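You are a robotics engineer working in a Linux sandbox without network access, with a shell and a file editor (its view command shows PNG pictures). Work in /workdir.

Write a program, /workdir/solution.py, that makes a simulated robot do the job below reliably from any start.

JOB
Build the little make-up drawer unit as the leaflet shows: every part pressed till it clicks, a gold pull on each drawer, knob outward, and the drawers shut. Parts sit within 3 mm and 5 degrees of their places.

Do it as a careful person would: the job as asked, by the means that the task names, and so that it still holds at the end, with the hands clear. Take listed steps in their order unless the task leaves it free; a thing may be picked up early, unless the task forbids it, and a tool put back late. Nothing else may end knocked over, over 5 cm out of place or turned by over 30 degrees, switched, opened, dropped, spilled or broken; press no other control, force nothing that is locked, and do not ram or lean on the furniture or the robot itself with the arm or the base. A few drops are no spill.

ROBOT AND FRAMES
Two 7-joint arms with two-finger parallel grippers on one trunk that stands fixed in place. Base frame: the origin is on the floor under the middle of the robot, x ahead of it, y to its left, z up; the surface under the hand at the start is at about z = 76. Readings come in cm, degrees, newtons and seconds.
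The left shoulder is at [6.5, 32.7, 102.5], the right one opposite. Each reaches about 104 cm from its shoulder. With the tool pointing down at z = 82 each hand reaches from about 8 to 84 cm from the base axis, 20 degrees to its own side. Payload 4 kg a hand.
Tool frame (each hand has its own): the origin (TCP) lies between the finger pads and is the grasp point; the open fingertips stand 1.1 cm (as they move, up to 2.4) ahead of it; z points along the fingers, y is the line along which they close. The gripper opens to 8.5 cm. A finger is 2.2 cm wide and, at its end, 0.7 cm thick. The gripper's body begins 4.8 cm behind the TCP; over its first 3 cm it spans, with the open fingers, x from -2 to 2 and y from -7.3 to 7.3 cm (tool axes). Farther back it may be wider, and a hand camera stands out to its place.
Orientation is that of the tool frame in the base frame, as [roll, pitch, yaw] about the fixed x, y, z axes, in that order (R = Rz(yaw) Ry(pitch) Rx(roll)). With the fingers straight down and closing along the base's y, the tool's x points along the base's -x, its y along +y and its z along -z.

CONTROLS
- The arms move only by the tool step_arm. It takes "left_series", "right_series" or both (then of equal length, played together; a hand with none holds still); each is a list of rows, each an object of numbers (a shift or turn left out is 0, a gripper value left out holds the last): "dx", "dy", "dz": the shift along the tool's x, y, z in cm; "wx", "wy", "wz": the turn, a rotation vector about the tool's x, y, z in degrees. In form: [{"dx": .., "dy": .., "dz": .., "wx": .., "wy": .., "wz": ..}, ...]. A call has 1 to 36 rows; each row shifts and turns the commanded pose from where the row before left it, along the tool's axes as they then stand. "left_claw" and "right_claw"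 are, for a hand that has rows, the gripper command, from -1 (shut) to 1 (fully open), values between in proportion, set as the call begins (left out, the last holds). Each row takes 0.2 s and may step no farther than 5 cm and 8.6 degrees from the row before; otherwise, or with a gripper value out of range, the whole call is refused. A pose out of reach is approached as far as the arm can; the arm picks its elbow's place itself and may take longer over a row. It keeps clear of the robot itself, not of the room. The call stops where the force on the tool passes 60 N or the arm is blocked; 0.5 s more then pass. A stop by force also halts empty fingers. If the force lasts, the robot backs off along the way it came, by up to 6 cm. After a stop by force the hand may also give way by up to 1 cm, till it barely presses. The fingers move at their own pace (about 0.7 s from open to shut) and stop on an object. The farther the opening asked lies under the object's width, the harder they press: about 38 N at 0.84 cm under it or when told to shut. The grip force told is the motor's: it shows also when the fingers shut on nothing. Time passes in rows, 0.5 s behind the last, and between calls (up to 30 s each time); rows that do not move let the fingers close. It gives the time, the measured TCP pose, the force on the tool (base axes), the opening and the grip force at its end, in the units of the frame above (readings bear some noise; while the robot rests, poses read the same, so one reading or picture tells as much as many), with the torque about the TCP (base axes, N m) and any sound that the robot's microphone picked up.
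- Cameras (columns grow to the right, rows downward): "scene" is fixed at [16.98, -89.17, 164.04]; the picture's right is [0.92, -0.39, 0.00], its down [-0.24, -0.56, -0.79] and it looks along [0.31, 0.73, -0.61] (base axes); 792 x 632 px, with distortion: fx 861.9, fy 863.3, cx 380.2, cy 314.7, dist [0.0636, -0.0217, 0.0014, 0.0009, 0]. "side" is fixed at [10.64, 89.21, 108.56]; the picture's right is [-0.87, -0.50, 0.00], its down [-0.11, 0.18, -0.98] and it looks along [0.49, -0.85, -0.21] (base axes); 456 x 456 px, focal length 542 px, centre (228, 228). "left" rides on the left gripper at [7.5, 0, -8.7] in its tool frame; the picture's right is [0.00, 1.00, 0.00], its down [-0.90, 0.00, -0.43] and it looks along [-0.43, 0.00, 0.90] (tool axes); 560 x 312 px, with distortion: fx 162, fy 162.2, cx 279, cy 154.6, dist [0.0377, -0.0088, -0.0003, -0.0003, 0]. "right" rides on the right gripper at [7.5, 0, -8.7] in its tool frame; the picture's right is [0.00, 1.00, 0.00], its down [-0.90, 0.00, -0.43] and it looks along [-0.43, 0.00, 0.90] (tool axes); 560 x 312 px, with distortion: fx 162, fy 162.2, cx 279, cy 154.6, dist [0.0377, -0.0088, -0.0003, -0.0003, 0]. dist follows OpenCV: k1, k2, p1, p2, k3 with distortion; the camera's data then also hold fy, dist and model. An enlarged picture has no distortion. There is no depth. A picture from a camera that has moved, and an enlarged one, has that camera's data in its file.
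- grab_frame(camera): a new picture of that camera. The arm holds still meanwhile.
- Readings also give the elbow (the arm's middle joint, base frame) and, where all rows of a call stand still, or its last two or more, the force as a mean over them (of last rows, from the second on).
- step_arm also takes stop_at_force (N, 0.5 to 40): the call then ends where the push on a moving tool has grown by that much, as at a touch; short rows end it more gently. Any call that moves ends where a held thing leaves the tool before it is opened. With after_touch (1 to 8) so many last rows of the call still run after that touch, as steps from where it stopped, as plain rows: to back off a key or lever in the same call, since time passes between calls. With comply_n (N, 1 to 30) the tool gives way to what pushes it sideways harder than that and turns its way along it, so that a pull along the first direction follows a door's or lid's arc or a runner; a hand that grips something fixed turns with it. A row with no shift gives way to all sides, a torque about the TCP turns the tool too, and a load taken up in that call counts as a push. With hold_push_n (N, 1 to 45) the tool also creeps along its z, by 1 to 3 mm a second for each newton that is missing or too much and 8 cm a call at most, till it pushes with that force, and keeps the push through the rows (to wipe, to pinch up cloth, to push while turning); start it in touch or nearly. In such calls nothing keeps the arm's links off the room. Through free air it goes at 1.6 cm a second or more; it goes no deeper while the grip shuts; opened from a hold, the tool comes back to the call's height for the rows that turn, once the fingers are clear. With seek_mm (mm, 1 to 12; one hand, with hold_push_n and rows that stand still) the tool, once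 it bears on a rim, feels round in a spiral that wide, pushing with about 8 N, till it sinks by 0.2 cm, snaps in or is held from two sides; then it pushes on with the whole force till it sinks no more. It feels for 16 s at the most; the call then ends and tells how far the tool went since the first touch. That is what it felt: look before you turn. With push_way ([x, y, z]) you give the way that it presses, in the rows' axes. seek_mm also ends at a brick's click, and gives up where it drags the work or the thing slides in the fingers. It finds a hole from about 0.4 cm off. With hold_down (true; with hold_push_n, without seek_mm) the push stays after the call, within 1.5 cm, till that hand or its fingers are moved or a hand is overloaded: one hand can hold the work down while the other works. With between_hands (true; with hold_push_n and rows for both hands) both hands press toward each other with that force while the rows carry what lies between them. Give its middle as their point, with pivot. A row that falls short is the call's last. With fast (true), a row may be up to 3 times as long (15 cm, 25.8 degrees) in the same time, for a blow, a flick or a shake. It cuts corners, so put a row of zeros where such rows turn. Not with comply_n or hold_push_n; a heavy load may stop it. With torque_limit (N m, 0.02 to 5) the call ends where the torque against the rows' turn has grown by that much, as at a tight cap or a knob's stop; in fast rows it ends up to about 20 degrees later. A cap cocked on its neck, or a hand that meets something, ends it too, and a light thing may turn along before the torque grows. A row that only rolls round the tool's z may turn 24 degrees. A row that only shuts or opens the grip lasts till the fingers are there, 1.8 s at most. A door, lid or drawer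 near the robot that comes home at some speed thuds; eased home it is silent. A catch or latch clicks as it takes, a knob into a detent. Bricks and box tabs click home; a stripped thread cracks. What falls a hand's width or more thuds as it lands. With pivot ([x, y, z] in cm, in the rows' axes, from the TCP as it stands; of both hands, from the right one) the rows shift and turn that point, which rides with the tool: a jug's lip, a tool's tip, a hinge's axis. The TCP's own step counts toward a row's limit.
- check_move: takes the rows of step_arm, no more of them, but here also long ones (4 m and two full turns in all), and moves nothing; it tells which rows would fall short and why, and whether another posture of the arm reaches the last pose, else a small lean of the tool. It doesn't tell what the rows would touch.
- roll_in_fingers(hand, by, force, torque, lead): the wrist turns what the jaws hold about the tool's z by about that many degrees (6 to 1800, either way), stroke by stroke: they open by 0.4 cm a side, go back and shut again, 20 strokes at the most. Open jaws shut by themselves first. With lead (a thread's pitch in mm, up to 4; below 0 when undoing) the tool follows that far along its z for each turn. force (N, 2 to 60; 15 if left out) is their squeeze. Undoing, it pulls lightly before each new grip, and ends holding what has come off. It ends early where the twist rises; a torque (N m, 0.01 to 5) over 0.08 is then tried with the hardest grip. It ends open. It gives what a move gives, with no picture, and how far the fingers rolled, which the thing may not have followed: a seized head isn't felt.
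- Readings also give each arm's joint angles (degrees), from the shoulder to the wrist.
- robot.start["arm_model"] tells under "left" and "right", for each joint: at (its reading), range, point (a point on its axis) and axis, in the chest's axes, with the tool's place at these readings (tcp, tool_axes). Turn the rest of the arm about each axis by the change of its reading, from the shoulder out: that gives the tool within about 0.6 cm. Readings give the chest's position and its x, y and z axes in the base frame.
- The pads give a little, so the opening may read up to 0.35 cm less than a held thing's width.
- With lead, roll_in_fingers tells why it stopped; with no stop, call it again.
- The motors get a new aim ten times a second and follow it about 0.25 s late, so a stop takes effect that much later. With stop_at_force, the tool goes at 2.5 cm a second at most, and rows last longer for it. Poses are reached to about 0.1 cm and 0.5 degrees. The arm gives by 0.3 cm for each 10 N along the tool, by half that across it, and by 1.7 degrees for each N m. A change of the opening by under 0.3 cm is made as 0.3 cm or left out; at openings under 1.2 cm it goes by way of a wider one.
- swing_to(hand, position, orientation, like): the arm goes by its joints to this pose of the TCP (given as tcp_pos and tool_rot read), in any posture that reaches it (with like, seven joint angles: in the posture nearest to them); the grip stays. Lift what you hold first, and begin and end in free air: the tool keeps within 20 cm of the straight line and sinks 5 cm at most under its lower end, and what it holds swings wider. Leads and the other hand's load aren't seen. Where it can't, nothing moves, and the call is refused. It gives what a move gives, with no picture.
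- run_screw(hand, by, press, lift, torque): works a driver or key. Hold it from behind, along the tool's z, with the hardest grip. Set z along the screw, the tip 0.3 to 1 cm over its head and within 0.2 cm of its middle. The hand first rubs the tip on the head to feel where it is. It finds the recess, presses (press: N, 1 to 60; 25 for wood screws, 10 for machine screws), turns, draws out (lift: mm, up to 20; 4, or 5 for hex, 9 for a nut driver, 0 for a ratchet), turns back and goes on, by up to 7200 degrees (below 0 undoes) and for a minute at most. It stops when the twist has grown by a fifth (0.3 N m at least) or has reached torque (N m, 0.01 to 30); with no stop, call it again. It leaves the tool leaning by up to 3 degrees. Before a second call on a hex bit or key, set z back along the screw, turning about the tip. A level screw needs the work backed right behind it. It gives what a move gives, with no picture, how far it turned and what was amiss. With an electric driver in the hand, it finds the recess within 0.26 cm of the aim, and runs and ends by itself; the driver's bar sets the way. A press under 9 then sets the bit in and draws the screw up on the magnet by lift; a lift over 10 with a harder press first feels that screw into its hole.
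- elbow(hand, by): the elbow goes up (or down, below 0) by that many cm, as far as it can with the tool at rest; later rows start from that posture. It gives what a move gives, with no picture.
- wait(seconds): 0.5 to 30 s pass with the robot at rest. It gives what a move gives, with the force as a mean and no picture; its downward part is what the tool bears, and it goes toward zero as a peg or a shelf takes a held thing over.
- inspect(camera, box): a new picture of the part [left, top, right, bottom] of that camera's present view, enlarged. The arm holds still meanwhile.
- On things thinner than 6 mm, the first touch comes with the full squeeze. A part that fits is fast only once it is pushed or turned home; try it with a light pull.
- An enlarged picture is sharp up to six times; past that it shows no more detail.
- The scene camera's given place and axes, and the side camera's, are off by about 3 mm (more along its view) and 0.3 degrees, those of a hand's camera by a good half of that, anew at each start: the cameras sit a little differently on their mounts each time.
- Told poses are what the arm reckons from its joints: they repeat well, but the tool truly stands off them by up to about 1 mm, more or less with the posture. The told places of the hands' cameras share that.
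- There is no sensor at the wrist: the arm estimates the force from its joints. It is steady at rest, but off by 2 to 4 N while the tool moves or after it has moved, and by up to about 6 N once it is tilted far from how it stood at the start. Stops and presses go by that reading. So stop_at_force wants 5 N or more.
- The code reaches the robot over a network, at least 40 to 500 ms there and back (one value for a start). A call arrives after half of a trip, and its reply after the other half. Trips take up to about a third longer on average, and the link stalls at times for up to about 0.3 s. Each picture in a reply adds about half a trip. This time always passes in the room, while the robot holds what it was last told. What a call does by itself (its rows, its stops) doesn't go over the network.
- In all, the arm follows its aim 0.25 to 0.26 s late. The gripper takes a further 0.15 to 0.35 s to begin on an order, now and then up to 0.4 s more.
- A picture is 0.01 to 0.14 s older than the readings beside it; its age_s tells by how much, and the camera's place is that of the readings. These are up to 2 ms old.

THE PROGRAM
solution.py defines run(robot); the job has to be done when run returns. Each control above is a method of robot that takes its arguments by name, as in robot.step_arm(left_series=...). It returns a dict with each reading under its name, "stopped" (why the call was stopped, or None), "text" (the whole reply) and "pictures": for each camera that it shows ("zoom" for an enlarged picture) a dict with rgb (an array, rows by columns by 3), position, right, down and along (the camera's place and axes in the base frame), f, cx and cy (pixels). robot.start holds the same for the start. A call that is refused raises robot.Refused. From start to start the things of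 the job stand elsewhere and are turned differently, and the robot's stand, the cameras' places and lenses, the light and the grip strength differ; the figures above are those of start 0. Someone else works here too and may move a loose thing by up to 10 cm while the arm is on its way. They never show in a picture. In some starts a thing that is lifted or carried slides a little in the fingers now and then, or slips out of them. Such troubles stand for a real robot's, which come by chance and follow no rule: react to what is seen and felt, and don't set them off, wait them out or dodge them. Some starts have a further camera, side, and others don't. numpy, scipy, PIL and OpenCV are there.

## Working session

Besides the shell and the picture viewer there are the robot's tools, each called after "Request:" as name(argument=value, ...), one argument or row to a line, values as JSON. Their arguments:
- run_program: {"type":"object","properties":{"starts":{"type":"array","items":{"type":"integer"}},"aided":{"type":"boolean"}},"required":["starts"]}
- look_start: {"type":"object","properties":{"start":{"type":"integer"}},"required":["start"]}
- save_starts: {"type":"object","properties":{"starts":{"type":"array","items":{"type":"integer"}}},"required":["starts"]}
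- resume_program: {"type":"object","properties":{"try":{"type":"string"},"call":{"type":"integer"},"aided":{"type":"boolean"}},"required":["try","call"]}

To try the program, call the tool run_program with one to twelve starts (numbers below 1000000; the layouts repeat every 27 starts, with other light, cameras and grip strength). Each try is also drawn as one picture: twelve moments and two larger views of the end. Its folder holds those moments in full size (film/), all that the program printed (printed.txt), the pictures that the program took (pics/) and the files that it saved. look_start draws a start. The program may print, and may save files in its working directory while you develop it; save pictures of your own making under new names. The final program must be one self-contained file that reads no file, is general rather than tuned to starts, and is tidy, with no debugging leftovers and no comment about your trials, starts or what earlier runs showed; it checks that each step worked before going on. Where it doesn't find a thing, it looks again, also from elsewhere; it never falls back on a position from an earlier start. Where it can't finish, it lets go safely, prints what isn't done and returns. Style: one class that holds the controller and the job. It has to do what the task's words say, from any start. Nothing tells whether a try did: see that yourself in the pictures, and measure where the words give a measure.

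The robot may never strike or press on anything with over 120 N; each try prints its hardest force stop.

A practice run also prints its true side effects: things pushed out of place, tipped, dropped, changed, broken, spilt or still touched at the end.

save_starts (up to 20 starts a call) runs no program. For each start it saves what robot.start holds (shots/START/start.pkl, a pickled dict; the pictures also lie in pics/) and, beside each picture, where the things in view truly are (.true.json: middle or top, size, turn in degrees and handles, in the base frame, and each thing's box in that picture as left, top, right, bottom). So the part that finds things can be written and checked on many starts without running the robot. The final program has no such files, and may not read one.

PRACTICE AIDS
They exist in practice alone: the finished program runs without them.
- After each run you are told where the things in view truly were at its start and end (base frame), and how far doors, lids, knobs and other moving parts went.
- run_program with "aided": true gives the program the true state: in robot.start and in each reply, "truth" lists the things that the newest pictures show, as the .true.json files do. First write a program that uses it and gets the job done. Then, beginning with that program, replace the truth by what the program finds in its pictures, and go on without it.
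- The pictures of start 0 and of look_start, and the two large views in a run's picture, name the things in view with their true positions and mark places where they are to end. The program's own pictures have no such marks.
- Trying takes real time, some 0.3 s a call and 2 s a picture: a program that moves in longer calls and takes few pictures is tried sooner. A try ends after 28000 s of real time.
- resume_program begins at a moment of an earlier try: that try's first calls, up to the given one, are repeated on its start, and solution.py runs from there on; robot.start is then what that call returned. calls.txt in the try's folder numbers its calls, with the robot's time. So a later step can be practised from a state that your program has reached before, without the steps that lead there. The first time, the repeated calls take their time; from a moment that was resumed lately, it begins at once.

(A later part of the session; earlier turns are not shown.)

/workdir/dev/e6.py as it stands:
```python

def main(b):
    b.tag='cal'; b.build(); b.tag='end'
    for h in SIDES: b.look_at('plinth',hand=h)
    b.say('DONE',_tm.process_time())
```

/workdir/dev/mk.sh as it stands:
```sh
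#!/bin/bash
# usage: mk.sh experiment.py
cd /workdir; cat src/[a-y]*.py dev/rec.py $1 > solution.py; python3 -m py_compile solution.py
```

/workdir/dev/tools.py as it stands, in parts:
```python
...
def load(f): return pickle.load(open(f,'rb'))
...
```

Request:
run_program(
  starts=[120,121,122,123,124,125,126,127,128,129,130,131],
)

```text
start 120: the program ran to its end; ended at 783 s after 441 calls; force stops 0; side effects: none; picture: runs/029_start120/film.png
truly, at the start (base frame, cm): pink drawer middle [53.5, 15.0, 78.4], turned 177.0 degrees; pink drawer middle [67.9, 25.5, 78.4], turned -90.0 degrees; pink drawer middle [68.9, 42.8, 78.4], turned 93.0 degrees; ribbed side panel middle [67.7, -22.3, 83.0], turned -90.0 degrees; ribbed side panel middle [67.7, -27.8, 83.0], turned -90.0 degrees; plain back panel middle [69.3, -11.5, 83.0], turned -90.0 degrees; cream top tray middle [55.4, -15.9, 79.5], turned -95.0 degrees; divider middle [55.3, -25.5, 78.6], turned -90.0 degrees; gold drawer pull middle [49.5, 38.4, 77.7], turned -19.0 degrees; gold drawer pull middle [47.1, 29.2, 77.2], turned 110.0 degrees; gold drawer pull middle [58.7, 36.5, 77.7], turned 154.0 degrees; drawer kit board middle [61.5, 8.0, 77.2], turned -90.0 degrees; cream plinth middle [67.6, 8.0, 77.7], turned -90.0 degrees; drawer kit leaflet middle [84.3, 8.0, 89.3], turned -90.0 degrees
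truly, at the end (base frame, cm): pink drawer middle [67.2, 8.2, 80.0], turned -89.0 degrees; pink drawer middle [67.2, 8.2, 83.5], turned -89.0 degrees; pink drawer middle [53.6, 23.5, 78.4], turned -146.0 degrees; ribbed side panel middle [66.9, 13.9, 83.6], turned -89.0 degrees; ribbed side panel middle [67.1, 2.4, 83.6], turned -89.0 degrees; plain back panel middle [72.1, 8.3, 83.6], turned -89.0 degrees; cream top tray middle [55.4, -15.8, 79.5], turned -95.0 degrees; divider middle [55.3, -25.5, 78.6], turned -90.0 degrees; gold drawer pull middle [62.0, 8.2, 84.2], turned -89.0 degrees; gold drawer pull middle [50.7, 27.8, 79.1], turned -147.0 degrees; gold drawer pull middle [62.0, 8.1, 80.7], turned -89.0 degrees
Stopped: the left hand was stopped on its way (out of reach). Not done: top drawer, top tray, divider, shutting the drawers

start 121: the program ran to its end; ended at 810 s after 519 calls; force stops 0; side effects: none; picture: runs/029_start121/film.png
truly, at the start (base frame, cm): pink drawer middle [47.3, 11.5, 78.4], turned 89.0 degrees; pink drawer middle [62.9, 15.5, 78.4], turned -90.0 degrees; pink drawer middle [60.8, 33.7, 78.4], turned -154.0 degrees; ribbed side panel middle [62.7, -32.3, 83.0], turned -90.0 degrees; ribbed side panel middle [62.7, -37.8, 83.0], turned -90.0 degrees; plain back panel middle [64.3, -21.5, 83.0], turned -90.0 degrees; cream top tray middle [50.1, -20.4, 79.5], turned -146.0 degrees; divider middle [50.3, -35.5, 78.6], turned -90.0 degrees; gold drawer pull middle [49.9, 35.2, 77.7], turned -90.0 degrees; gold drawer pull middle [43.0, -0.9, 77.2], turned 168.0 degrees; gold drawer pull middle [45.5, 24.9, 77.7], turned -26.0 degrees; drawer kit board middle [56.5, -2.0, 77.2], turned -90.0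 degrees; cream plinth middle [62.6, -2.0, 77.7], turned -90.0 degrees
truly, at the end (base frame, cm): pink drawer middle [62.2, -1.6, 83.5], turned -90.0 degrees; pink drawer middle [62.2, -1.7, 80.0], turned -90.0 degrees; pink drawer middle [62.2, -1.7, 87.0], turned -90.0 degrees; ribbed side panel middle [61.9, 4.0, 83.6], turned -89.0 degrees; ribbed side panel middle [62.0, -7.5, 83.6], turned -89.0 degrees; plain back panel middle [67.1, -1.7, 83.6], turned -90.0 degrees; cream top tray middle [62.6, -1.7, 91.3], turned -89.0 degrees; divider middle [62.6, -1.7, 91.8], turned -90.0 degrees; gold drawer pull middle [57.0, -1.8, 87.7], turned -89.0 degrees; gold drawer pull middle [57.0, -1.8, 80.7], turned -89.0 degrees; gold drawer pull middle [57.0, -1.7, 84.2], turned -89.0 degrees

start 122: the program ran to its end; ended at 928 s after 578 calls; force stops 0; side effects: none; picture: runs/029_start122/film.png
truly, at the start (base frame, cm): pink drawer middle [53.5, -8.0, 78.4], turned 130.0 degrees; pink drawer middle [68.2, 4.1, 78.4], turned 84.0 degrees; pink drawer middle [67.9, 20.0, 78.4], turned -90.0 degrees; ribbed side panel middle [67.7, -42.3, 83.0], turned -90.0 degrees; ribbed side panel middle [67.7, -47.8, 83.0], turned -90.0 degrees; plain back panel middle [69.3, -31.5, 83.0], turned -90.0 degrees; cream top tray middle [55.8, -32.2, 79.5], turned 6.0 degrees; divider middle [55.3, -45.5, 78.6], turned -90.0 degrees; gold drawer pull middle [58.2, 14.4, 77.7], turned 114.0 degrees; gold drawer pull middle [53.9, 28.8, 77.4], turned -141.0 degrees; gold drawer pull middle [57.4, 2.9, 77.7], turned -49.0 degrees; drawer kit board middle [61.5, -12.0, 77.2], turned -90.0 degrees; cream plinth middle [67.6, -12.0, 77.7], turned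 -90.0 degrees; drawer kit leaflet middle [84.3, -12.0, 89.3], turned -90.0 degrees
truly, at the end (base frame, cm): pink drawer middle [67.0, -11.6, 80.0], turned -89.0 degrees; pink drawer middle [67.0, -11.6, 87.0], turned -89.0 degrees; pink drawer middle [67.0, -11.7, 83.5], turned -89.0 degrees; ribbed side panel middle [66.7, -5.8, 83.6], turned -89.0 degrees; ribbed side panel middle [66.9, -17.3, 83.6], turned -89.0 degrees; plain back panel middle [72.0, -11.5, 83.6], turned -89.0 degrees; cream top tray middle [67.4, -11.6, 91.3], turned -89.0 degrees; divider middle [67.4, -11.6, 91.8], turned -89.0 degrees; gold drawer pull middle [61.8, -11.7, 84.2], turned -89.0 degrees; gold drawer pull middle [61.8, -11.7, 87.7], turned -89.0 degrees; gold drawer pull middle [61.8, -11.7, 80.7], turned -88.0 degrees

start 123: the program ran to its end; ended at 3405 s after 1595 calls; force stops 0; side effects: mini drawer2 on the floor; picture: runs/029_start123/film.png
truly, at the start (base frame, cm): pink drawer middle [55.1, 15.5, 78.4], turned -90.0 degrees; pink drawer middle [67.9, 15.5, 78.4], turned -90.0 degrees; pink drawer middle [62.0, 36.5, 78.4], turned -77.0 degrees; ribbed side panel middle [67.7, -32.3, 83.0], turned -90.0 degrees; ribbed side panel middle [67.7, -37.8, 83.0], turned -90.0 degrees; plain back panel middle [69.3, -21.5, 83.0], turned -90.0 degrees; cream top tray middle [56.5, -22.6, 79.5], turned 3.0 degrees; divider middle [55.3, -35.5, 78.6], turned -90.0 degrees; gold drawer pull middle [52.5, 5.1, 77.7], turned 66.0 degrees; gold drawer pull middle [48.2, 27.8, 77.3], turned 69.0 degrees; gold drawer pull middle [54.6, -0.1, 77.7], turned 65.0 degrees; drawer kit board middle [61.5, -2.0, 77.2], turned -90.0 degrees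; cream plinth middle [67.6, -2.0, 77.7], turned -90.0 degrees; drawer kit leaflet middle [84.3, -2.0, 89.3], turned -90.0 degrees
truly, at the end (base frame, cm): pink drawer middle [67.1, -1.7, 83.5], turned -89.0 degrees; pink drawer middle [67.1, -1.7, 80.0], turned -89.0 degrees; pink drawer middle [65.0, 12.1, 1.5], turned -18.0 degrees; ribbed side panel middle [66.8, 4.0, 83.6], turned -89.0 degrees; ribbed side panel middle [67.0, -7.5, 83.6], turned -89.0 degrees; plain back panel middle [72.1, -1.6, 83.6], turned -89.0 degrees; cream top tray middle [56.5, -22.6, 79.5], turned 3.0 degrees; divider middle [55.3, -35.5, 78.6], turned -90.0 degrees; gold drawer pull middle [61.9, -1.8, 80.7], turned -89.0 degrees; gold drawer pull middle [63.4, 7.2, 2.2], turned -18.0 degrees; gold drawer pull middle [61.9, -1.8, 84.2], turned -89.0 degrees
Stopped: a drawer is not to be found. Not done: top drawer, top tray, divider, shutting the drawers

start 124: the program ran to its end; ended at 614 s after 379 calls; force stops 0; side effects: none; picture: runs/029_start124/film.png
truly, at the start (base frame, cm): pink drawer middle [52.9, 0.4, 78.4], turned 172.0 degrees; pink drawer middle [67.9, 5.5, 78.4], turned -90.0 degrees; pink drawer middle [66.5, 21.9, 78.4], turned 43.0 degrees; ribbed side panel middle [67.7, -42.3, 83.0], turned -90.0 degrees; ribbed side panel middle [67.7, -47.8, 83.0], turned -90.0 degrees; plain back panel middle [69.3, -31.5, 83.0], turned -90.0 degrees; cream top tray middle [53.6, -14.6, 79.5], turned -179.0 degrees; divider middle [55.3, -45.5, 78.6], turned -90.0 degrees; gold drawer pull middle [52.0, 25.1, 77.7], turned -20.0 degrees; gold drawer pull middle [47.0, 14.3, 77.1], turned 90.0 degrees; gold drawer pull middle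 [56.6, 11.3, 77.7], turned 12.0 degrees; drawer kit board middle [61.5, -12.0, 77.2], turned -90.0 degrees; cream plinth middle [67.6, -12.0, 77.7], turned -90.0 degrees
truly, at the end (base frame, cm): pink drawer middle [67.1, -12.0, 80.0], turned -90.0 degrees; pink drawer middle [67.1, -11.9, 83.5], turned -90.0 degrees; pink drawer middle [65.7, 22.6, 78.4], turned -90.0 degrees; ribbed side panel middle [66.8, -6.1, 83.6], turned -90.0 degrees; ribbed side panel middle [66.9, -17.6, 83.6], turned -90.0 degrees; plain back panel middle [72.0, -11.8, 83.6], turned -90.0 degrees; cream top tray middle [55.6, -28.4, 79.5], turned 1.0 degrees; divider middle [55.3, -45.5, 78.6], turned -90.0 degrees; gold drawer pull middle [61.9, -11.9, 84.2], turned -90.0 degrees; gold drawer pull middle [47.0, 14.3, 77.1], turned 90.0 degrees; gold drawer pull middle [61.9, -12.0, 80.7], turned -90.0 degrees
Stopped: the right hand cannot be lifted clear. Not done: top drawer, top tray, divider, shutting the drawers

start 125: the program ran to its end; ended at 1193 s after 543 calls; force stops 0; side effects: none; picture: runs/029_start125/film.png
truly, at the start (base frame, cm): pink drawer middle [55.4, -13.2, 78.4], turned -83.0 degrees; pink drawer middle [62.0, 2.6, 78.4], turned -13.0 degrees; pink drawer middle [67.9, 24.2, 78.4], turned 22.0 degrees; ribbed side panel middle [67.7, -42.4, 83.0], turned -90.0 degrees; ribbed side panel middle [67.7, -47.9, 83.0], turned -90.0 degrees; plain back panel middle [69.3, -31.5, 83.0], turned -90.0 degrees; cream top tray middle [59.3, -29.1, 79.5], turned 175.0 degrees; divider middle [55.3, -45.5, 78.6], turned -90.0 degrees; gold drawer pull middle [49.3, 28.6, 77.5], turned 42.0 degrees; gold drawer pull middle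 [54.7, 26.4, 77.7], turned -143.0 degrees; gold drawer pull middle [68.0, 14.9, 77.7], turned -138.0 degrees; drawer kit board middle [61.5, -12.0, 77.2], turned -90.0 degrees; cream plinth middle [67.6, -12.0, 77.7], turned -90.0 degrees
truly, at the end (base frame, cm): pink drawer middle [67.1, -11.8, 80.0], turned -89.0 degrees; pink drawer middle [67.1, -11.8, 83.5], turned -89.0 degrees; pink drawer middle [66.6, 22.3, 78.4], turned -83.0 degrees; ribbed side panel middle [66.9, -6.1, 83.6], turned -89.0 degrees; ribbed side panel middle [67.0, -17.6, 83.6], turned -89.0 degrees; plain back panel middle [72.1, -11.8, 83.6], turned -89.0 degrees; cream top tray middle [59.4, -29.1, 79.5], turned 175.0 degrees; divider middle [55.3, -45.5, 78.6], turned -90.0 degrees; gold drawer pull middle [62.0, -11.9, 84.2], turned -90.0 degrees; gold drawer pull middle [57.3, 14.0, 77.7], turned -161.0 degrees; gold drawer pull middle [62.0, -11.9, 80.7], turned -89.0 degrees
Stopped: it found no way there; nothing moved. Not done: top drawer, top tray, divider, shutting the drawers

start 126: the program ran to its end; ended at 979 s after 500 calls; force stops 0; side effects: none; picture: runs/029_start126/film.png
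truly, at the start (base frame, cm): pink drawer middle [48.4, 1.9, 78.4], turned -59.0 degrees; pink drawer middle [62.9, 15.5, 78.4], turned -90.0 degrees; pink drawer middle [62.2, 33.2, 78.4], turned -54.0 degrees; ribbed side panel middle [62.7, -32.4, 83.0], turned -90.0 degrees; ribbed side panel middle [62.7, -37.9, 83.0], turned -90.0 degrees; plain back panel middle [64.3, -21.5, 83.0], turned -90.0 degrees; cream top tray middle [52.3, -19.0, 79.5], turned 170.0 degrees; divider middle [50.3, -35.5, 78.6], turned -90.0 degrees; gold drawer pull middle [51.2, 38.9, 77.4], turned -60.0 degrees; gold drawer pull middle [48.7, 26.2, 77.7], turned 171.0 degrees; gold drawer pull middle [52.7, 17.3, 77.7], turned -46.0 degrees; drawer kit board middle [56.5, -2.0, 77.2], turned -90.0 degrees; cream plinth middle [62.6, -2.0, 77.7], turned -90.0 degrees; drawer kit leaflet middle [79.3, -2.0, 89.3], turned -90.0 degrees
truly, at the end (base frame, cm): pink drawer middle [62.2, -1.7, 80.0], turned -90.0 degrees; pink drawer middle [62.2, -1.8, 83.5], turned -90.0 degrees; pink drawer middle [62.2, -1.8, 87.0], turned -90.0 degrees; ribbed side panel middle [61.9, 4.0, 83.6], turned -89.0 degrees; ribbed side panel middle [62.0, -7.5, 83.6], turned -89.0 degrees; plain back panel middle [67.1, -1.7, 83.6], turned -90.0 degrees; cream top tray middle [62.6, -1.8, 91.3], turned -89.0 degrees; divider middle [62.6, -1.8, 91.8], turned -89.0 degrees; gold drawer pull middle [57.0, -1.8, 87.7], turned -90.0 degrees; gold drawer pull middle [57.0, -1.8, 84.2], turned -90.0 degrees; gold drawer pull middle [57.0, -1.8, 80.7], turned -90.0 degrees

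start 127: the program ran to its end; ended at 1035 s after 534 calls; force stops 0; side effects: none; picture: runs/029_start127/film.png
truly, at the start (base frame, cm): pink drawer middle [55.1, 10.5, 78.4], turned -90.0 degrees; pink drawer middle [67.9, 10.5, 78.4], turned -90.0 degrees; pink drawer middle [66.3, 30.5, 78.4], turned -156.0 degrees; ribbed side panel middle [67.7, -37.4, 83.0], turned -90.0 degrees; ribbed side panel middle [67.7, -42.9, 83.0], turned -90.0 degrees; plain back panel middle [69.3, -26.5, 83.0], turned -90.0 degrees; cream top tray middle [56.1, -26.5, 79.5], turned -90.0 degrees; divider middle [55.3, -40.5, 78.6], turned -90.0 degrees; gold drawer pull middle [51.4, 18.7, 77.7], turned -92.0 degrees; gold drawer pull middle [57.0, -3.5, 77.7], turned -161.0 degrees; gold drawer pull middle [52.8, -11.9, 77.7], turned 4.0 degrees; drawer kit board middle [61.5, -7.0, 77.2], turned -90.0 degrees; cream plinth middle [67.6, -7.0, 77.7], turned -90.0 degrees
truly, at the end (base frame, cm): pink drawer middle [67.3, -6.8, 83.5], turned -89.0 degrees; pink drawer middle [67.3, -6.7, 80.0], turned -89.0 degrees; pink drawer middle [67.3, -6.8, 87.0], turned -89.0 degrees; ribbed side panel middle [67.0, -1.0, 83.6], turned -89.0 degrees; ribbed side panel middle [67.2, -12.5, 83.6], turned -89.0 degrees; plain back panel middle [72.2, -6.6, 83.6], turned -89.0 degrees; cream top tray middle [67.7, -6.7, 91.3], turned -89.0 degrees; divider middle [67.7, -6.7, 91.8], turned -89.0 degrees; gold drawer pull middle [62.1, -6.9, 84.2], turned -89.0 degrees; gold drawer pull middle [62.1, -6.8, 80.7], turned -89.0 degrees; gold drawer pull middle [62.1, -6.9, 87.7], turned -89.0 degrees

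start 128: the program ran to its end; ended at 725 s after 482 calls; force stops 0; side effects: none; picture: runs/029_start128/film.png
truly, at the start (base frame, cm): pink drawer middle [58.5, 10.6, 78.4], turned -15.0 degrees; pink drawer middle [72.9, 15.5, 78.4], turned -90.0 degrees; pink drawer middle [72.9, 30.0, 78.4], turned -90.0 degrees; ribbed side panel middle [72.7, -32.4, 83.0], turned -90.0 degrees; ribbed side panel middle [72.7, -37.9, 83.0], turned -90.0 degrees; plain back panel middle [74.3, -21.5, 83.0], turned -90.0 degrees; cream top tray middle [61.1, -21.5, 79.5], turned -90.0 degrees; divider middle [60.3, -35.5, 78.6], turned -90.0 degrees; gold drawer pull middle [54.5, 32.0, 77.7], turned 49.0 degrees; gold drawer pull middle [65.2, 35.2, 77.7], turned -52.0 degrees; gold drawer pull middle [61.6, 25.2, 77.7], turned -114.0 degrees; drawer kit board middle [66.5, -2.0, 77.2], turned -90.0 degrees; cream plinth middle [72.6, -2.0, 77.7], turned -90.0 degrees
truly, at the end (base frame, cm): pink drawer middle [72.5, -1.7, 80.0], turned -90.0 degrees; pink drawer middle [72.5, -1.7, 83.5], turned -90.0 degrees; pink drawer middle [72.5, -1.7, 87.0], turned -90.0 degrees; ribbed side panel middle [72.3, 4.1, 83.6], turned -90.0 degrees; ribbed side panel middle [72.3, -7.4, 83.6], turned -90.0 degrees; plain back panel middle [77.4, -1.7, 83.6], turned -90.0 degrees; cream top tray middle [72.9, -1.7, 91.3], turned -90.0 degrees; divider middle [72.9, -1.7, 91.8], turned -90.0 degrees; gold drawer pull middle [67.3, -1.7, 84.2], turned -90.0 degrees; gold drawer pull middle [67.3, -1.7, 87.7], turned -90.0 degrees; gold drawer pull middle [67.3, -1.7, 80.7], turned -91.0 degrees

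start 129: the program ran to its end; ended at 1013 s after 517 calls; force stops 0; side effects: none; picture: runs/029_start129/film.png
truly, at the start (base frame, cm): pink drawer middle [57.1, 21.9, 78.4], turned -83.0 degrees; pink drawer middle [72.9, 20.5, 78.4], turned -90.0 degrees; pink drawer middle [70.5, 35.7, 78.4], turned 86.0 degrees; ribbed side panel middle [72.7, -27.4, 83.0], turned -90.0 degrees; ribbed side panel middle [72.7, -32.9, 83.0], turned -90.0 degrees; plain back panel middle [74.3, -16.5, 83.0], turned -90.0 degrees; cream top tray middle [61.1, -16.5, 79.5], turned -90.0 degrees; divider middle [60.3, -30.5, 78.6], turned -90.0 degrees; gold drawer pull middle [56.7, 39.2, 77.7], turned -157.0 degrees; gold drawer pull middle [62.0, 40.7, 77.7], turned -85.0 degrees; gold drawer pull middle [57.6, 5.6, 77.7], turned 56.0 degrees; drawer kit board middle [66.5, 3.0, 77.2], turned -90.0 degrees; cream plinth middle [72.6, 3.0, 77.7], turned -90.0 degrees
truly, at the end (base frame, cm): pink drawer middle [72.2, 3.0, 83.5], turned -90.0 degrees; pink drawer middle [72.2, 3.0, 80.0], turned -90.0 degrees; pink drawer middle [72.3, 3.0, 87.0], turned -90.0 degrees; ribbed side panel middle [72.0, 8.8, 83.6], turned -90.0 degrees; ribbed side panel middle [72.1, -2.7, 83.6], turned -90.0 degrees; plain back panel middle [77.2, 3.1, 83.6], turned -90.0 degrees; cream top tray middle [72.7, 3.1, 91.3], turned -90.0 degrees; divider middle [72.7, 3.1, 91.8], turned -90.0 degrees; gold drawer pull middle [67.1, 3.0, 84.2], turned -89.0 degrees; gold drawer pull middle [67.1, 3.0, 87.7], turned -90.0 degrees; gold drawer pull middle [67.1, 3.0, 80.7], turned -90.0 degrees

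start 130: the program ran to its end; ended at 909 s after 516 calls; force stops 0; side effects: none; picture: runs/029_start130/film.png
truly, at the start (base frame, cm): pink drawer middle [60.1, 10.5, 78.4], turned -90.0 degrees; pink drawer middle [72.9, 10.5, 78.4], turned -90.0 degrees; pink drawer middle [71.9, 26.9, 78.4], turned 157.0 degrees; ribbed side panel middle [72.7, -37.3, 83.0], turned -90.0 degrees; ribbed side panel middle [72.7, -42.8, 83.0], turned -90.0 degrees; plain back panel middle [74.3, -26.5, 83.0], turned -90.0 degrees; cream top tray middle [62.2, -25.4, 79.5], turned 67.0 degrees; divider middle [60.3, -40.5, 78.6], turned -90.0 degrees; gold drawer pull middle [61.4, 1.1, 77.7], turned 30.0 degrees; gold drawer pull middle [61.9, 26.5, 77.7], turned 0.0 degrees; gold drawer pull middle [61.7, -7.6, 77.7], turned -44.0 degrees; drawer kit board middle [66.5, -7.0, 77.2], turned -90.0 degrees; cream plinth middle [72.6, -7.0, 77.7], turned -90.0 degrees
truly, at the end (base frame, cm): pink drawer middle [72.3, -6.6, 83.5], turned -88.0 degrees; pink drawer middle [72.3, -6.6, 80.0], turned -88.0 degrees; pink drawer middle [72.3, -6.6, 87.0], turned -88.0 degrees; ribbed side panel middle [71.9, -0.9, 83.6], turned -88.0 degrees; ribbed side panel middle [72.3, -12.4, 83.6], turned -88.0 degrees; plain back panel middle [77.2, -6.5, 83.6], turned -88.0 degrees; cream top tray middle [72.7, -6.6, 91.3], turned -88.0 degrees; divider middle [72.7, -6.6, 91.8], turned -88.0 degrees; gold drawer pull middle [67.1, -6.8, 84.2], turned -88.0 degrees; gold drawer pull middle [67.1, -6.8, 87.7], turned -88.0 degrees; gold drawer pull middle [67.1, -6.7, 80.7], turned -88.0 degrees

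start 131: the program ran to its end; ended at 938 s after 589 calls; force stops 0; side effects: none; picture: runs/029_start131/film.png
truly, at the start (base frame, cm): pink drawer middle [55.1, 10.5, 78.4], turned -90.0 degrees; pink drawer middle [67.9, 10.5, 78.4], turned -90.0 degrees; pink drawer middle [62.7, 28.9, 78.4], turned 81.0 degrees; ribbed side panel middle [67.7, -37.4, 83.0], turned -90.0 degrees; ribbed side panel middle [67.7, -42.9, 83.0], turned -90.0 degrees; plain back panel middle [69.3, -26.5, 83.0], turned -90.0 degrees; cream top tray middle [57.4, -25.0, 79.5], turned -54.0 degrees; divider middle [55.3, -40.5, 78.6], turned -90.0 degrees; gold drawer pull middle [56.4, 19.4, 77.7], turned 63.0 degrees; gold drawer pull middle [57.4, -8.2, 77.7], turned 32.0 degrees; gold drawer pull middle [50.0, -4.0, 77.7], turned -106.0 degrees; drawer kit board middle [61.5, -7.0, 77.2], turned -90.0 degrees; cream plinth middle [67.6, -7.0, 77.7], turned -90.0 degrees; drawer kit leaflet middle [84.3, -7.0, 89.3], turned -90.0 degrees
truly, at the end (base frame, cm): pink drawer middle [67.4, -6.7, 83.5], turned -89.0 degrees; pink drawer middle [67.4, -6.6, 80.0], turned -89.0 degrees; pink drawer middle [67.4, -6.8, 87.0], turned -89.0 degrees; ribbed side panel middle [67.1, -1.0, 83.6], turned -89.0 degrees; ribbed side panel middle [67.3, -12.5, 83.6], turned -89.0 degrees; plain back panel middle [72.4, -6.6, 83.6], turned -89.0 degrees; cream top tray middle [67.8, -6.7, 91.3], turned -89.0 degrees; divider middle [67.8, -6.7, 91.8], turned -89.0 degrees; gold drawer pull middle [62.2, -6.8, 84.2], turned -89.0 degrees; gold drawer pull middle [62.2, -6.9, 87.7], turned -89.0 degrees; gold drawer pull middle [62.2, -6.7, 80.7], turned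 -88.0 degrees
```

View /workdir/runs/029_start120/film.png

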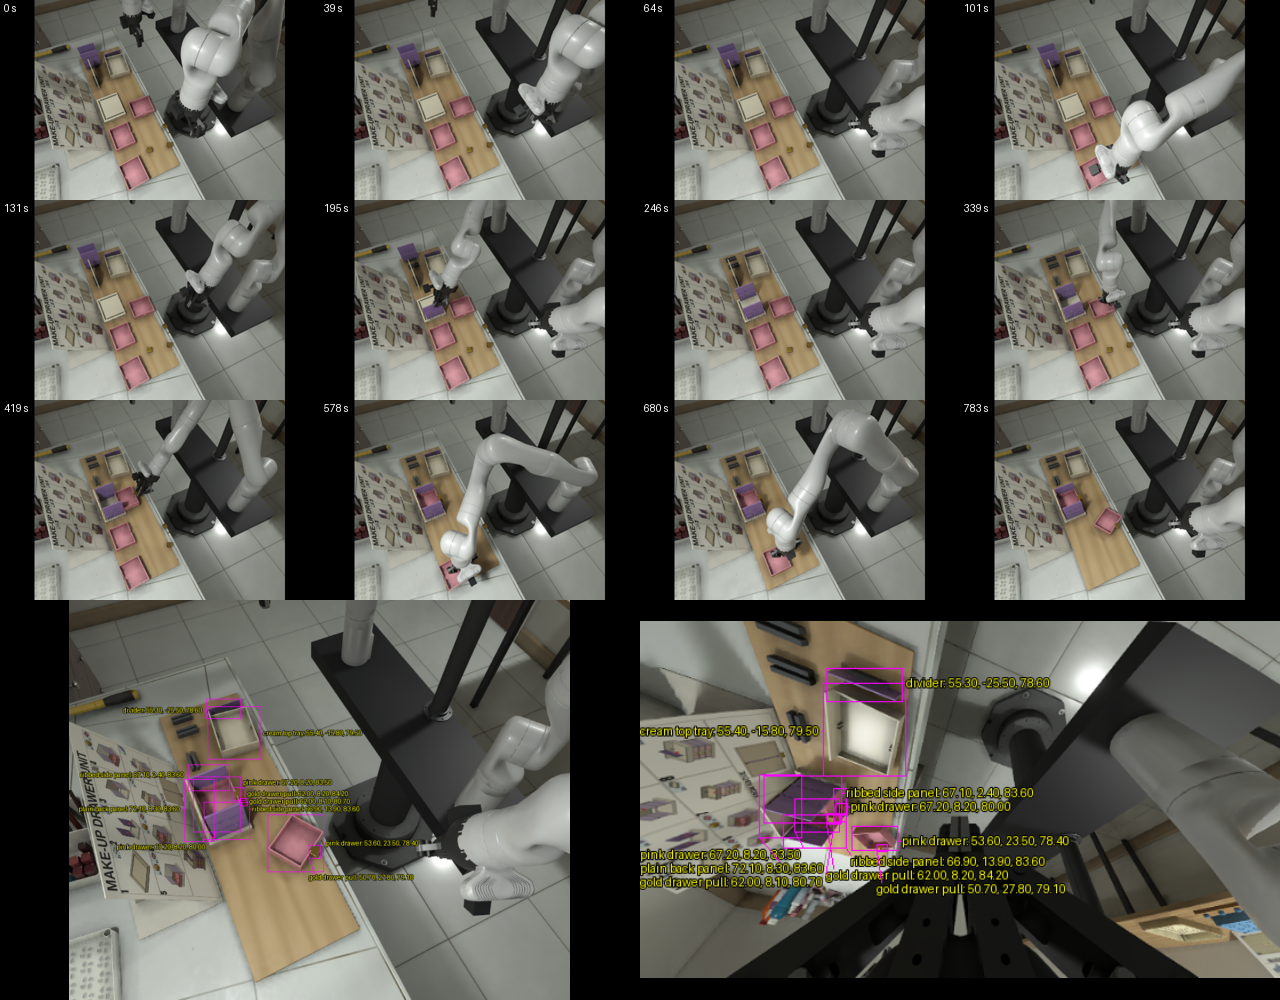

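View /workdir/runs/029_start124/film.png

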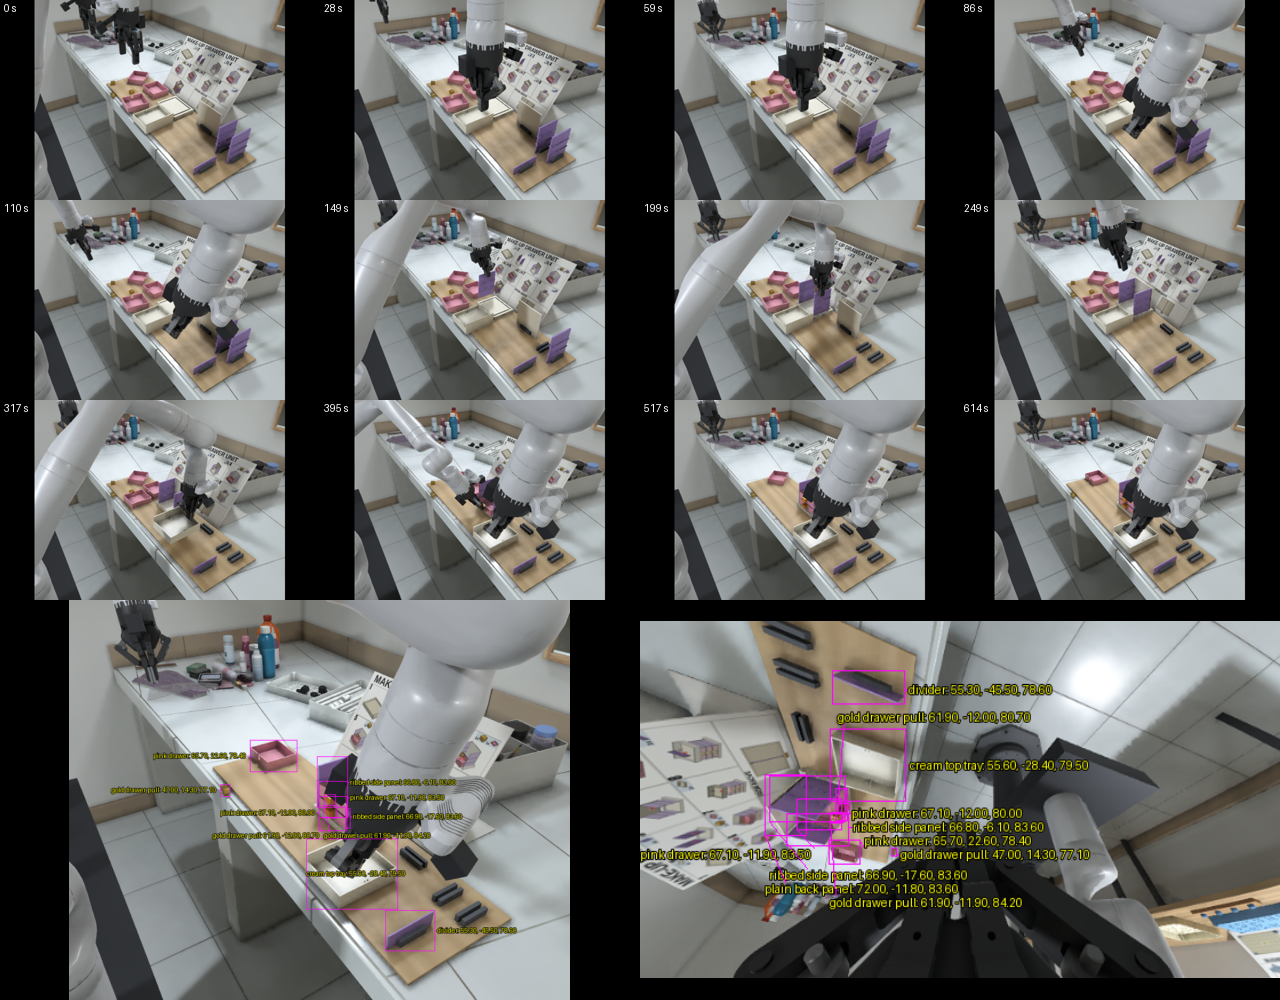

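```bash
cd /workdir; cp solution.py dev/final_v2.py; cat > dev/trace.py <<'EOF'
# trace.py RUN FROM TO : calls with the hand pose derived from each picture's camera
import json,glob,sys,numpy as np
from scipy.spatial.transform import Rotation as R
np.set_printoptions(precision=1,suppress=True,linewidth=200)
d='/workdir/runs/'+sys.argv[1]; calls=[l.split() for l in open(d+'/calls.txt')]
fs=sorted(glob.glob(d+'/pics/*_zoom.json'),key=lambda f:int(f.split('/')[-1].split('_')[0]))
ins=[c for c in calls if c[3]=='inspect']
m=dict(zip([c[0] for c in ins],fs)) if len(ins)==len(fs) else {}
if not m: print('mismatch',len(ins),len(fs)); m=dict(zip([c[0] for c in ins],fs))
A=np.array([[0, 1, 0], [-0.9029, 0, -0.4299], [-0.4299, 0, 0.9029]])
line=''; last=None
for c in calls[int(sys.argv[2]):int(sys.argv[3])]:
    if c[0] in m:
        j=json.load(open(m[c[0]])); 
        s=f"{m[c[0]].split('/')[-1][:-10]} cam {np.array(j['position'])} along {np.round(j['along'],2).tolist()}"
        if j['position']!=last: print(line,'|',c[0],c[1],s); line=''
        last=j['position']
    else: line+=f" {c[0]}{'' if c[3]=='step_arm' else c[3]}@{float(c[1]):.0f}"
print(line)
EOF
python3 dev/trace.py 029_start120 370 441; echo; python3 dev/trace.py 029_start124 335 380; echo; python3 dev/trace.py 029_start125 470 545
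```

```text
 371@633 372@638 373swing_to@641 374@646 | 375 645.8 423 cam [64.3 26.2 92.9] along [-0.43, -0.01, -0.9]
 376@649 377@651 378@652 379@658 | 380 657.8 428 cam [60.6 30.6 93.3] along [-0.0, 0.43, -0.9]
 | 382 658.3 430 cam [ 40.1 -39.5 111.8] along [-0.15, 0.69, -0.71]
 384@661 | 385 660.8 433 cam [60.7 28.6 91.2] along [-0.01, 0.6, -0.8]
 | 387 661.3 435 cam [ 40.1 -39.5 111.8] along [-0.15, 0.69, -0.71]
 389@663 390@664 391@665 392@666 393@667 394@668 395@670 396@671 397@673 398@674 | 399 674.5 447 cam [60.5 28.6 92.8] along [0.01, 0.61, -0.8]
 | 400 674.8 448 cam [60.5 28.6 92.8] along [0.01, 0.61, -0.8]
 | 401 675.0 449 cam [ 40.1 -39.5 111.8] along [-0.15, 0.69, -0.71]
 | 402 675.2 450 cam [ 40.1 -39.5 111.8] along [-0.15, 0.69, -0.71]
 403@678 | 404 677.7 452 cam [60.5 31.  92.6] along [0.0, 0.42, -0.91]
 | 405 677.9 453 cam [60.5 31.  92.6] along [0.0, 0.42, -0.91]
 | 406 678.2 454 cam [ 40.1 -39.5 111.8] along [-0.15, 0.69, -0.71]
 408@680 409@681 410@682 411@683 412@684 413@685 414@691 415@692 416@694 417@695 | 418 695.6 467 cam [60.5 30.8 94.3] along [0.01, 0.41, -0.91]
 419@701 | 420 701.0 469 cam [56.9 37.9 96. ] along [0.17, 0.0, -0.99]
 421@704 422@706 423@708 424@717 425@720 426@730 427@735 428@738 429@740 430@743 431@746 432@748 433@751 434@754 435@756 436@759 437@761 438@763 439@764 440@770 441swing_to@783

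 336@537 | 337 537.0 380 cam [74.8 24.  93.2] along [-0.32, -0.3, -0.9]
 338@540 339@542 340@543 341@548 | 342 548.4 386 cam [61.1 15.3 91. ] along [-0.01, 0.43, -0.9]
 343@551 344@552 345@554 346@566 347@573 348@574 349@575 350@576 351@577 352@578 353@579 354@580 355@581 356@582 357@583 358@584 359@585 360@586 361@587 362@588 363@589 364@590 365@591 366@592 367@593 368@594 369@595 370@596 371@596 372@598 373@599 374@599 375@601 376@602 377@602 378@607 379swing_to@614

 | 471 971.0 523 cam [62.8 14.9 93.6] along [-0.0, 0.43, -0.9]
 472@974 473@977 474@979 475@981 476@983 477@984 478@988 | 479 988.2 532 cam [ 57.5  -2.3 118.3] along [-0.18, 0.0, -0.98]
 480@991 | 481 991.5 534 cam [ 57.4  18.7 118.3] along [-0.18, 0.0, -0.98]
 482@996 483@1000 | 484 1000.5 537 cam [ 57.5 -22.3 118.6] along [-0.18, 0.0, -0.98]
 485@1004 | 486 1003.8 539 cam [ 57.6 -43.3 118.5] along [-0.18, 0.0, -0.98]
 487@1012 488@1016 | 489 1016.0 542 cam [ 59.4  15.9 109.2] along [-0.18, -0.0, -0.98]
 490@1019 | 491 1018.9 544 cam [ 65.3  27.9 109.2] along [-0.18, -0.0, -0.98]
 492@1033 493@1043 494@1045 495@1046 496@1049 497swing_to@1058 498@1062 | 499 1062.4 553 cam [ 57.6 -22.1 118.4] along [-0.18, 0.0, -0.98]
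 500@1066 | 501 1065.8 555 cam [ 57.7 -43.2 118.3] along [-0.18, 0.0, -0.98]
 502@1071 503@1075 | 504 1074.9 558 cam [ 57.5  -2.2 118.3] along [-0.18, -0.01, -0.98]
 505@1078 | 506 1078.3 560 cam [ 57.4  18.7 118.3] along [-0.18, -0.0, -0.98]
 507@1085 | 508 1085.4 562 cam [ 60.3   3.9 109.2] along [-0.18, -0.0, -0.98]
 509@1088 | 510 1088.2 565 cam [ 66.3  15.9 109.3] along [-0.18, -0.0, -0.98]
 511@1111 | 512 1111.2 567 cam [50.9 10.3 84.3] along [0.95, 0.0, -0.32]
 513@1114 514@1117 515@1118 516@1124 | 517 1124.5 572 cam [58.3 13.7 92.7] along [0.0, -0.33, -0.94]
 518@1127 519@1129 520@1131 521@1136 | 522 1136.3 577 cam [65.9 10.4 92.8] along [-0.43, -0.0, -0.9]
 523@1140 524@1142 525@1144 526@1146 527@1147 528@1149 529@1150 530@1151 531@1153 532@1154 533@1155 534@1156 535@1164 536@1170 537@1172 538@1174 539@1177 540@1178 541swing_to@1192
```

```bash
cd /workdir && bash dev/mk.sh dev/e6.py && python3 dev/trace.py 029_start123 400 500
```

```text
 401@709 402@710 403@712 404@714 405@719 | 406 718.8 453 cam [ 38.5  45.7 111.4] along [-0.15, -0.69, -0.71]
 | 407 719.1 454 cam [ 38.9 -49.7 111.5] along [-0.15, 0.69, -0.71]
 408@723 | 409 723.2 456 cam [ 56.3 -12.1 118. ] along [-0.19, 0.0, -0.98]
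 410@726 | 411 726.1 458 cam [ 56.2 -33.  118.1] along [-0.19, 0.0, -0.98]
 412@730 413@734 | 414 734.0 461 cam [ 56.    8.1 118.1] along [-0.19, -0.0, -0.98]
 415@737 | 416 736.8 463 cam [ 55.9  29.1 118. ] along [-0.18, -0.0, -0.98]
 417@746 | 418 746.0 465 cam [68.2 43.3 93.2] along [-0.43, -0.11, -0.9]
 419@749 420@751 421@752 422@754 | 423 754.3 470 cam [68.8 37.9 91. ] along [-0.43, -0.01, -0.9]
 424@757 425@759 426@760 427@767 | 428 767.5 476 cam [44.  20.9 92.6] along [0.24, 0.38, -0.89]
 429@770 430@772 431@774 432@776 433@780 | 434 780.5 482 cam [ 55.9   8.  117.9] along [-0.18, -0.0, -0.98]
 435@783 | 436 783.4 484 cam [ 55.9  29.  117.9] along [-0.18, -0.0, -0.98]
 437@788 438@792 | 439 791.9 487 cam [ 56.2 -12.1 118.1] along [-0.19, -0.0, -0.98]
 440@795 | 441 794.7 489 cam [ 56.2 -33.1 118.1] along [-0.18, -0.0, -0.98]
 442@802 443@806 | 444 806.1 493 cam [ 41.   21.5 109.2] along [-0.18, 0.0, -0.98]
 445@808 | 446 808.5 495 cam [ 47.1  33.5 109.2] along [-0.18, 0.0, -0.98]
 447@818 | 448 818.0 497 cam [56.  23.3 92. ] along [-0.44, 0.24, -0.87]
 449@821 450@823 451@824 452@831 | 453 831.2 502 cam [43.5 32.5 87.8] along [0.83, 0.0, -0.56]
 | 455 831.6 504 cam [ 38.8 -49.7 111.5] along [-0.15, 0.69, -0.71]
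 457@833 | 458 833.3 507 cam [43.6 32.6 87.2] along [0.84, 0.01, -0.55]
 | 460 833.7 509 cam [ 38.8 -49.7 111.5] along [-0.15, 0.69, -0.71]
 462@835 463@836 464@837 465@838 466@840 467@841 468@842 469@843 470@844 471@846 | 472 846.4 522 cam [43.5 32.7 88.2] along [0.85, 0.0, -0.53]
 | 473 846.5 523 cam [43.5 32.7 88.2] along [0.85, 0.0, -0.53]
 474@854 | 475 854.5 525 cam [55.7 23.8 89. ] along [-0.45, 0.24, -0.86]
 476@857 477@859 478@860 479@863 | 480 863.5 530 cam [ 55.8   8.  118.1] along [-0.18, -0.0, -0.98]
 481@866 | 482 866.4 532 cam [ 55.8  29.  118. ] along [-0.18, -0.0, -0.98]
 483@871 484@875 | 485 874.9 535 cam [ 56.2 -12.1 117.9] along [-0.19, 0.0, -0.98]
 486@878 | 487 877.7 537 cam [ 56.2 -33.1 118. ] along [-0.19, -0.0, -0.98]
 488@884 | 489 884.2 539 cam [ 45.  -53.  109.4] along [-0.19, -0.0, -0.98]
 490@886 | 491 886.6 541 cam [ 51.1 -41.  109.3] along [-0.19, -0.0, -0.98]
 492@891 493@895 | 494 895.2 545 cam [ 47.5  26.7 109.3] along [-0.18, -0.0, -0.98]
 495@898 | 496 897.7 547 cam [ 53.5  38.8 109.2] along [-0.18, -0.0, -0.98]
 497@902 498@906 | 499 906.3 550 cam [ 45.1 -57.4 109.4] along [-0.19, 0.0, -0.98]
 500@909
```

Request:
run_program(
  starts=[120,124,125],
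  aided=true,
)

```text
start 120: the program ran to its end; ended at 843 s after 506 calls; force stops 0; side effects: none; picture: runs/030_start120/film.png
truly, at the start (base frame, cm): pink drawer middle [53.5, 15.0, 78.4], turned 177.0 degrees; pink drawer middle [67.9, 25.5, 78.4], turned -90.0 degrees; pink drawer middle [68.9, 42.8, 78.4], turned 93.0 degrees; ribbed side panel middle [67.7, -22.3, 83.0], turned -90.0 degrees; ribbed side panel middle [67.7, -27.8, 83.0], turned -90.0 degrees; plain back panel middle [69.3, -11.5, 83.0], turned -90.0 degrees; cream top tray middle [55.4, -15.9, 79.5], turned -95.0 degrees; divider middle [55.3, -25.5, 78.6], turned -90.0 degrees; gold drawer pull middle [49.5, 38.4, 77.7], turned -19.0 degrees; gold drawer pull middle [47.1, 29.2, 77.2], turned 110.0 degrees; gold drawer pull middle [58.7, 36.5, 77.7], turned 154.0 degrees; drawer kit board middle [61.5, 8.0, 77.2], turned -90.0 degrees; cream plinth middle [67.6, 8.0, 77.7], turned -90.0 degrees; drawer kit leaflet middle [84.3, 8.0, 89.3], turned -90.0 degrees
truly, at the end (base frame, cm): pink drawer middle [67.2, 8.1, 80.0], turned -88.0 degrees; pink drawer middle [67.2, 8.1, 83.5], turned -88.0 degrees; pink drawer middle [67.2, 8.1, 87.0], turned -88.0 degrees; ribbed side panel middle [66.9, 13.8, 83.6], turned -88.0 degrees; ribbed side panel middle [67.2, 2.4, 83.6], turned -88.0 degrees; plain back panel middle [72.2, 8.3, 83.6], turned -88.0 degrees; cream top tray middle [67.6, 8.1, 91.3], turned -88.0 degrees; divider middle [67.6, 8.1, 91.8], turned -88.0 degrees; gold drawer pull middle [62.1, 8.0, 84.2], turned -89.0 degrees; gold drawer pull middle [62.1, 8.0, 87.7], turned -88.0 degrees; gold drawer pull middle [62.0, 7.9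, 80.7], turned -88.0 degrees

start 124: the program ran to its end; ended at 968 s after 582 calls; force stops 0; side effects: none; picture: runs/030_start124/film.png
truly, at the start (base frame, cm): pink drawer middle [52.9, 0.4, 78.4], turned 172.0 degrees; pink drawer middle [67.9, 5.5, 78.4], turned -90.0 degrees; pink drawer middle [66.5, 21.9, 78.4], turned 43.0 degrees; ribbed side panel middle [67.7, -42.3, 83.0], turned -90.0 degrees; ribbed side panel middle [67.7, -47.8, 83.0], turned -90.0 degrees; plain back panel middle [69.3, -31.5, 83.0], turned -90.0 degrees; cream top tray middle [53.6, -14.6, 79.5], turned -179.0 degrees; divider middle [55.3, -45.5, 78.6], turned -90.0 degrees; gold drawer pull middle [52.0, 25.1, 77.7], turned -20.0 degrees; gold drawer pull middle [47.0, 14.3, 77.1], turned 90.0 degrees; gold drawer pull middle [56.6, 11.3, 77.7], turned 12.0 degrees; drawer kit board middle [61.5, -12.0, 77.2], turned -90.0 degrees; cream plinth middle [67.6, -12.0, 77.7], turned -90.0 degrees
truly, at the end (base frame, cm): pink drawer middle [67.7, -11.7, 80.0], turned -89.0 degrees; pink drawer middle [67.7, -11.8, 83.5], turned -89.0 degrees; pink drawer middle [67.7, -11.8, 87.0], turned -89.0 degrees; ribbed side panel middle [67.4, -6.0, 83.6], turned -89.0 degrees; ribbed side panel middle [67.6, -17.5, 83.6], turned -89.0 degrees; plain back panel middle [72.6, -11.7, 83.6], turned 91.0 degrees; cream top tray middle [68.1, -11.7, 91.3], turned -89.0 degrees; divider middle [68.1, -11.7, 91.8], turned -89.0 degrees; gold drawer pull middle [62.5, -11.9, 84.2], turned -89.0 degrees; gold drawer pull middle [62.5, -11.9, 87.7], turned -89.0 degrees; gold drawer pull middle [62.5, -11.8, 80.7], turned -89.0 degrees

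start 125: the program ran to its end; ended at 1210 s after 658 calls; force stops 0; side effects: none; picture: runs/030_start125/film.png
truly, at the start (base frame, cm): pink drawer middle [55.4, -13.2, 78.4], turned -83.0 degrees; pink drawer middle [62.0, 2.6, 78.4], turned -13.0 degrees; pink drawer middle [67.9, 24.2, 78.4], turned 22.0 degrees; ribbed side panel middle [67.7, -42.4, 83.0], turned -90.0 degrees; ribbed side panel middle [67.7, -47.9, 83.0], turned -90.0 degrees; plain back panel middle [69.3, -31.5, 83.0], turned -90.0 degrees; cream top tray middle [59.3, -29.1, 79.5], turned 175.0 degrees; divider middle [55.3, -45.5, 78.6], turned -90.0 degrees; gold drawer pull middle [49.3, 28.6, 77.5], turned 42.0 degrees; gold drawer pull middle [54.7, 26.4, 77.7], turned -143.0 degrees; gold drawer pull middle [68.0, 14.9, 77.7], turned -138.0 degrees; drawer kit board middle [61.5, -12.0, 77.2], turned -90.0 degrees; cream plinth middle [67.6, -12.0, 77.7], turned -90.0 degrees
truly, at the end (base frame, cm): pink drawer middle [67.3, -11.2, 80.0], turned -88.0 degrees; pink drawer middle [67.3, -11.3, 83.5], turned -88.0 degrees; pink drawer middle [67.3, -11.3, 87.0], turned -88.0 degrees; ribbed side panel middle [66.9, -5.5, 83.6], turned -88.0 degrees; ribbed side panel middle [67.2, -17.0, 83.6], turned -88.0 degrees; plain back panel middle [72.2, -11.1, 83.6], turned -88.0 degrees; cream top tray middle [67.7, -11.2, 91.3], turned -88.0 degrees; divider middle [67.7, -11.2, 91.8], turned -88.0 degrees; gold drawer pull middle [62.1, -11.4, 87.7], turned -88.0 degrees; gold drawer pull middle [62.1, -11.3, 80.7], turned -89.0 degrees; gold drawer pull middle [62.1, -11.4, 84.2], turned -89.0 degrees
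```

```bash
cd /workdir && cat > solution.py <<'EOF'
def run(robot):
    print(robot.start['text'])
EOF
```

```text
(no output)
```

Request:
resume_program(
  try="029_start120",
  call=424,
)

```text
start 120: the program ran to its end; ended at 717 s after 0 calls; force stops 0; side effects: mini pull1 is still touched; picture: runs/031_start120/film.png
truly, at the start (base frame, cm): pink drawer middle [53.5, 15.0, 78.4], turned 177.0 degrees; pink drawer middle [67.9, 25.5, 78.4], turned -90.0 degrees; pink drawer middle [68.9, 42.8, 78.4], turned 93.0 degrees; ribbed side panel middle [67.7, -22.3, 83.0], turned -90.0 degrees; ribbed side panel middle [67.7, -27.8, 83.0], turned -90.0 degrees; plain back panel middle [69.3, -11.5, 83.0], turned -90.0 degrees; cream top tray middle [55.4, -15.9, 79.5], turned -95.0 degrees; divider middle [55.3, -25.5, 78.6], turned -90.0 degrees; gold drawer pull middle [49.5, 38.4, 77.7], turned -19.0 degrees; gold drawer pull middle [47.1, 29.2, 77.2], turned 110.0 degrees; gold drawer pull middle [58.7, 36.5, 77.7], turned 154.0 degrees; drawer kit board middle [61.5, 8.0, 77.2], turned -90.0 degrees; cream plinth middle [67.6, 8.0, 77.7], turned -90.0 degrees; drawer kit leaflet middle [84.3, 8.0, 89.3], turned -90.0 degrees
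truly, at the end (base frame, cm): pink drawer middle [67.2, 8.2, 80.0], turned -89.0 degrees; pink drawer middle [67.2, 8.2, 83.5], turned -89.0 degrees; pink drawer middle [52.6, 13.7, 86.1], turned 148.0 degrees; ribbed side panel middle [66.9, 13.9, 83.6], turned -89.0 degrees; ribbed side panel middle [67.1, 2.4, 83.6], turned -89.0 degrees; plain back panel middle [72.1, 8.3, 83.6], turned -89.0 degrees; cream top tray middle [55.4, -15.8, 79.5], turned -95.0 degrees; divider middle [55.3, -25.5, 78.6], turned -90.0 degrees; gold drawer pull middle [62.0, 8.2, 84.2], turned -89.0 degrees; gold drawer pull middle [51.9, 17.0, 90.1], turned 148.0 degrees; gold drawer pull middle [62.0, 8.1, 80.7], turned -89.0 degrees; drawer kit board middle [61.5, 8.0, 77.2], turned -90.0 degrees; cream plinth middle [67.6, 8.2, 77.7], turned -89.0 degrees; drawer kit leaflet middle [84.3, 8.0, 89.3], turned -90.0 degrees
time: 717.0
left_tcp_pos: [50.74, 17.78, 92.49]
left_tool_rot: [-148.0, 16.1, -112.2]
left_ft_force: [-2.8, 1.4, -1.5]
left_wrist_torque: [-0.18, 0.04, 0.0]
left_width: 2.4
left_gripper_force: 35.1
left_joint angles: [64.7, 19.9, 43.4, 127.2, -157.0, -6.9, -112.1]
left_elbow: [12.9, 20.0, 141.92]
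right_tcp_pos: [37.49, -29.91, 106.01]
right_tool_rot: [-172.9, 18.7, -68.5]
right_ft_force: [-1.2, 0.2, -2.3]
right_wrist_torque: [0.34, -0.17, 0.05]
right_width: 0.0
right_gripper_force: 25.0
right_joint angles: [-31.0, 4.0, -18.6, 103.6, -18.7, 77.8, -52.5]
right_elbow: [8.0, -34.89, 144.5]
left joints allow a turn about the tool's z of: [340.0, -80.0]
chest position: [-0.01, 0.01, 102.48]
chest axes: [[1.0, 0.0, 0.0], [0.0, 1.0, -0.0001], [0.0, 0.0001, 1.0]]
```

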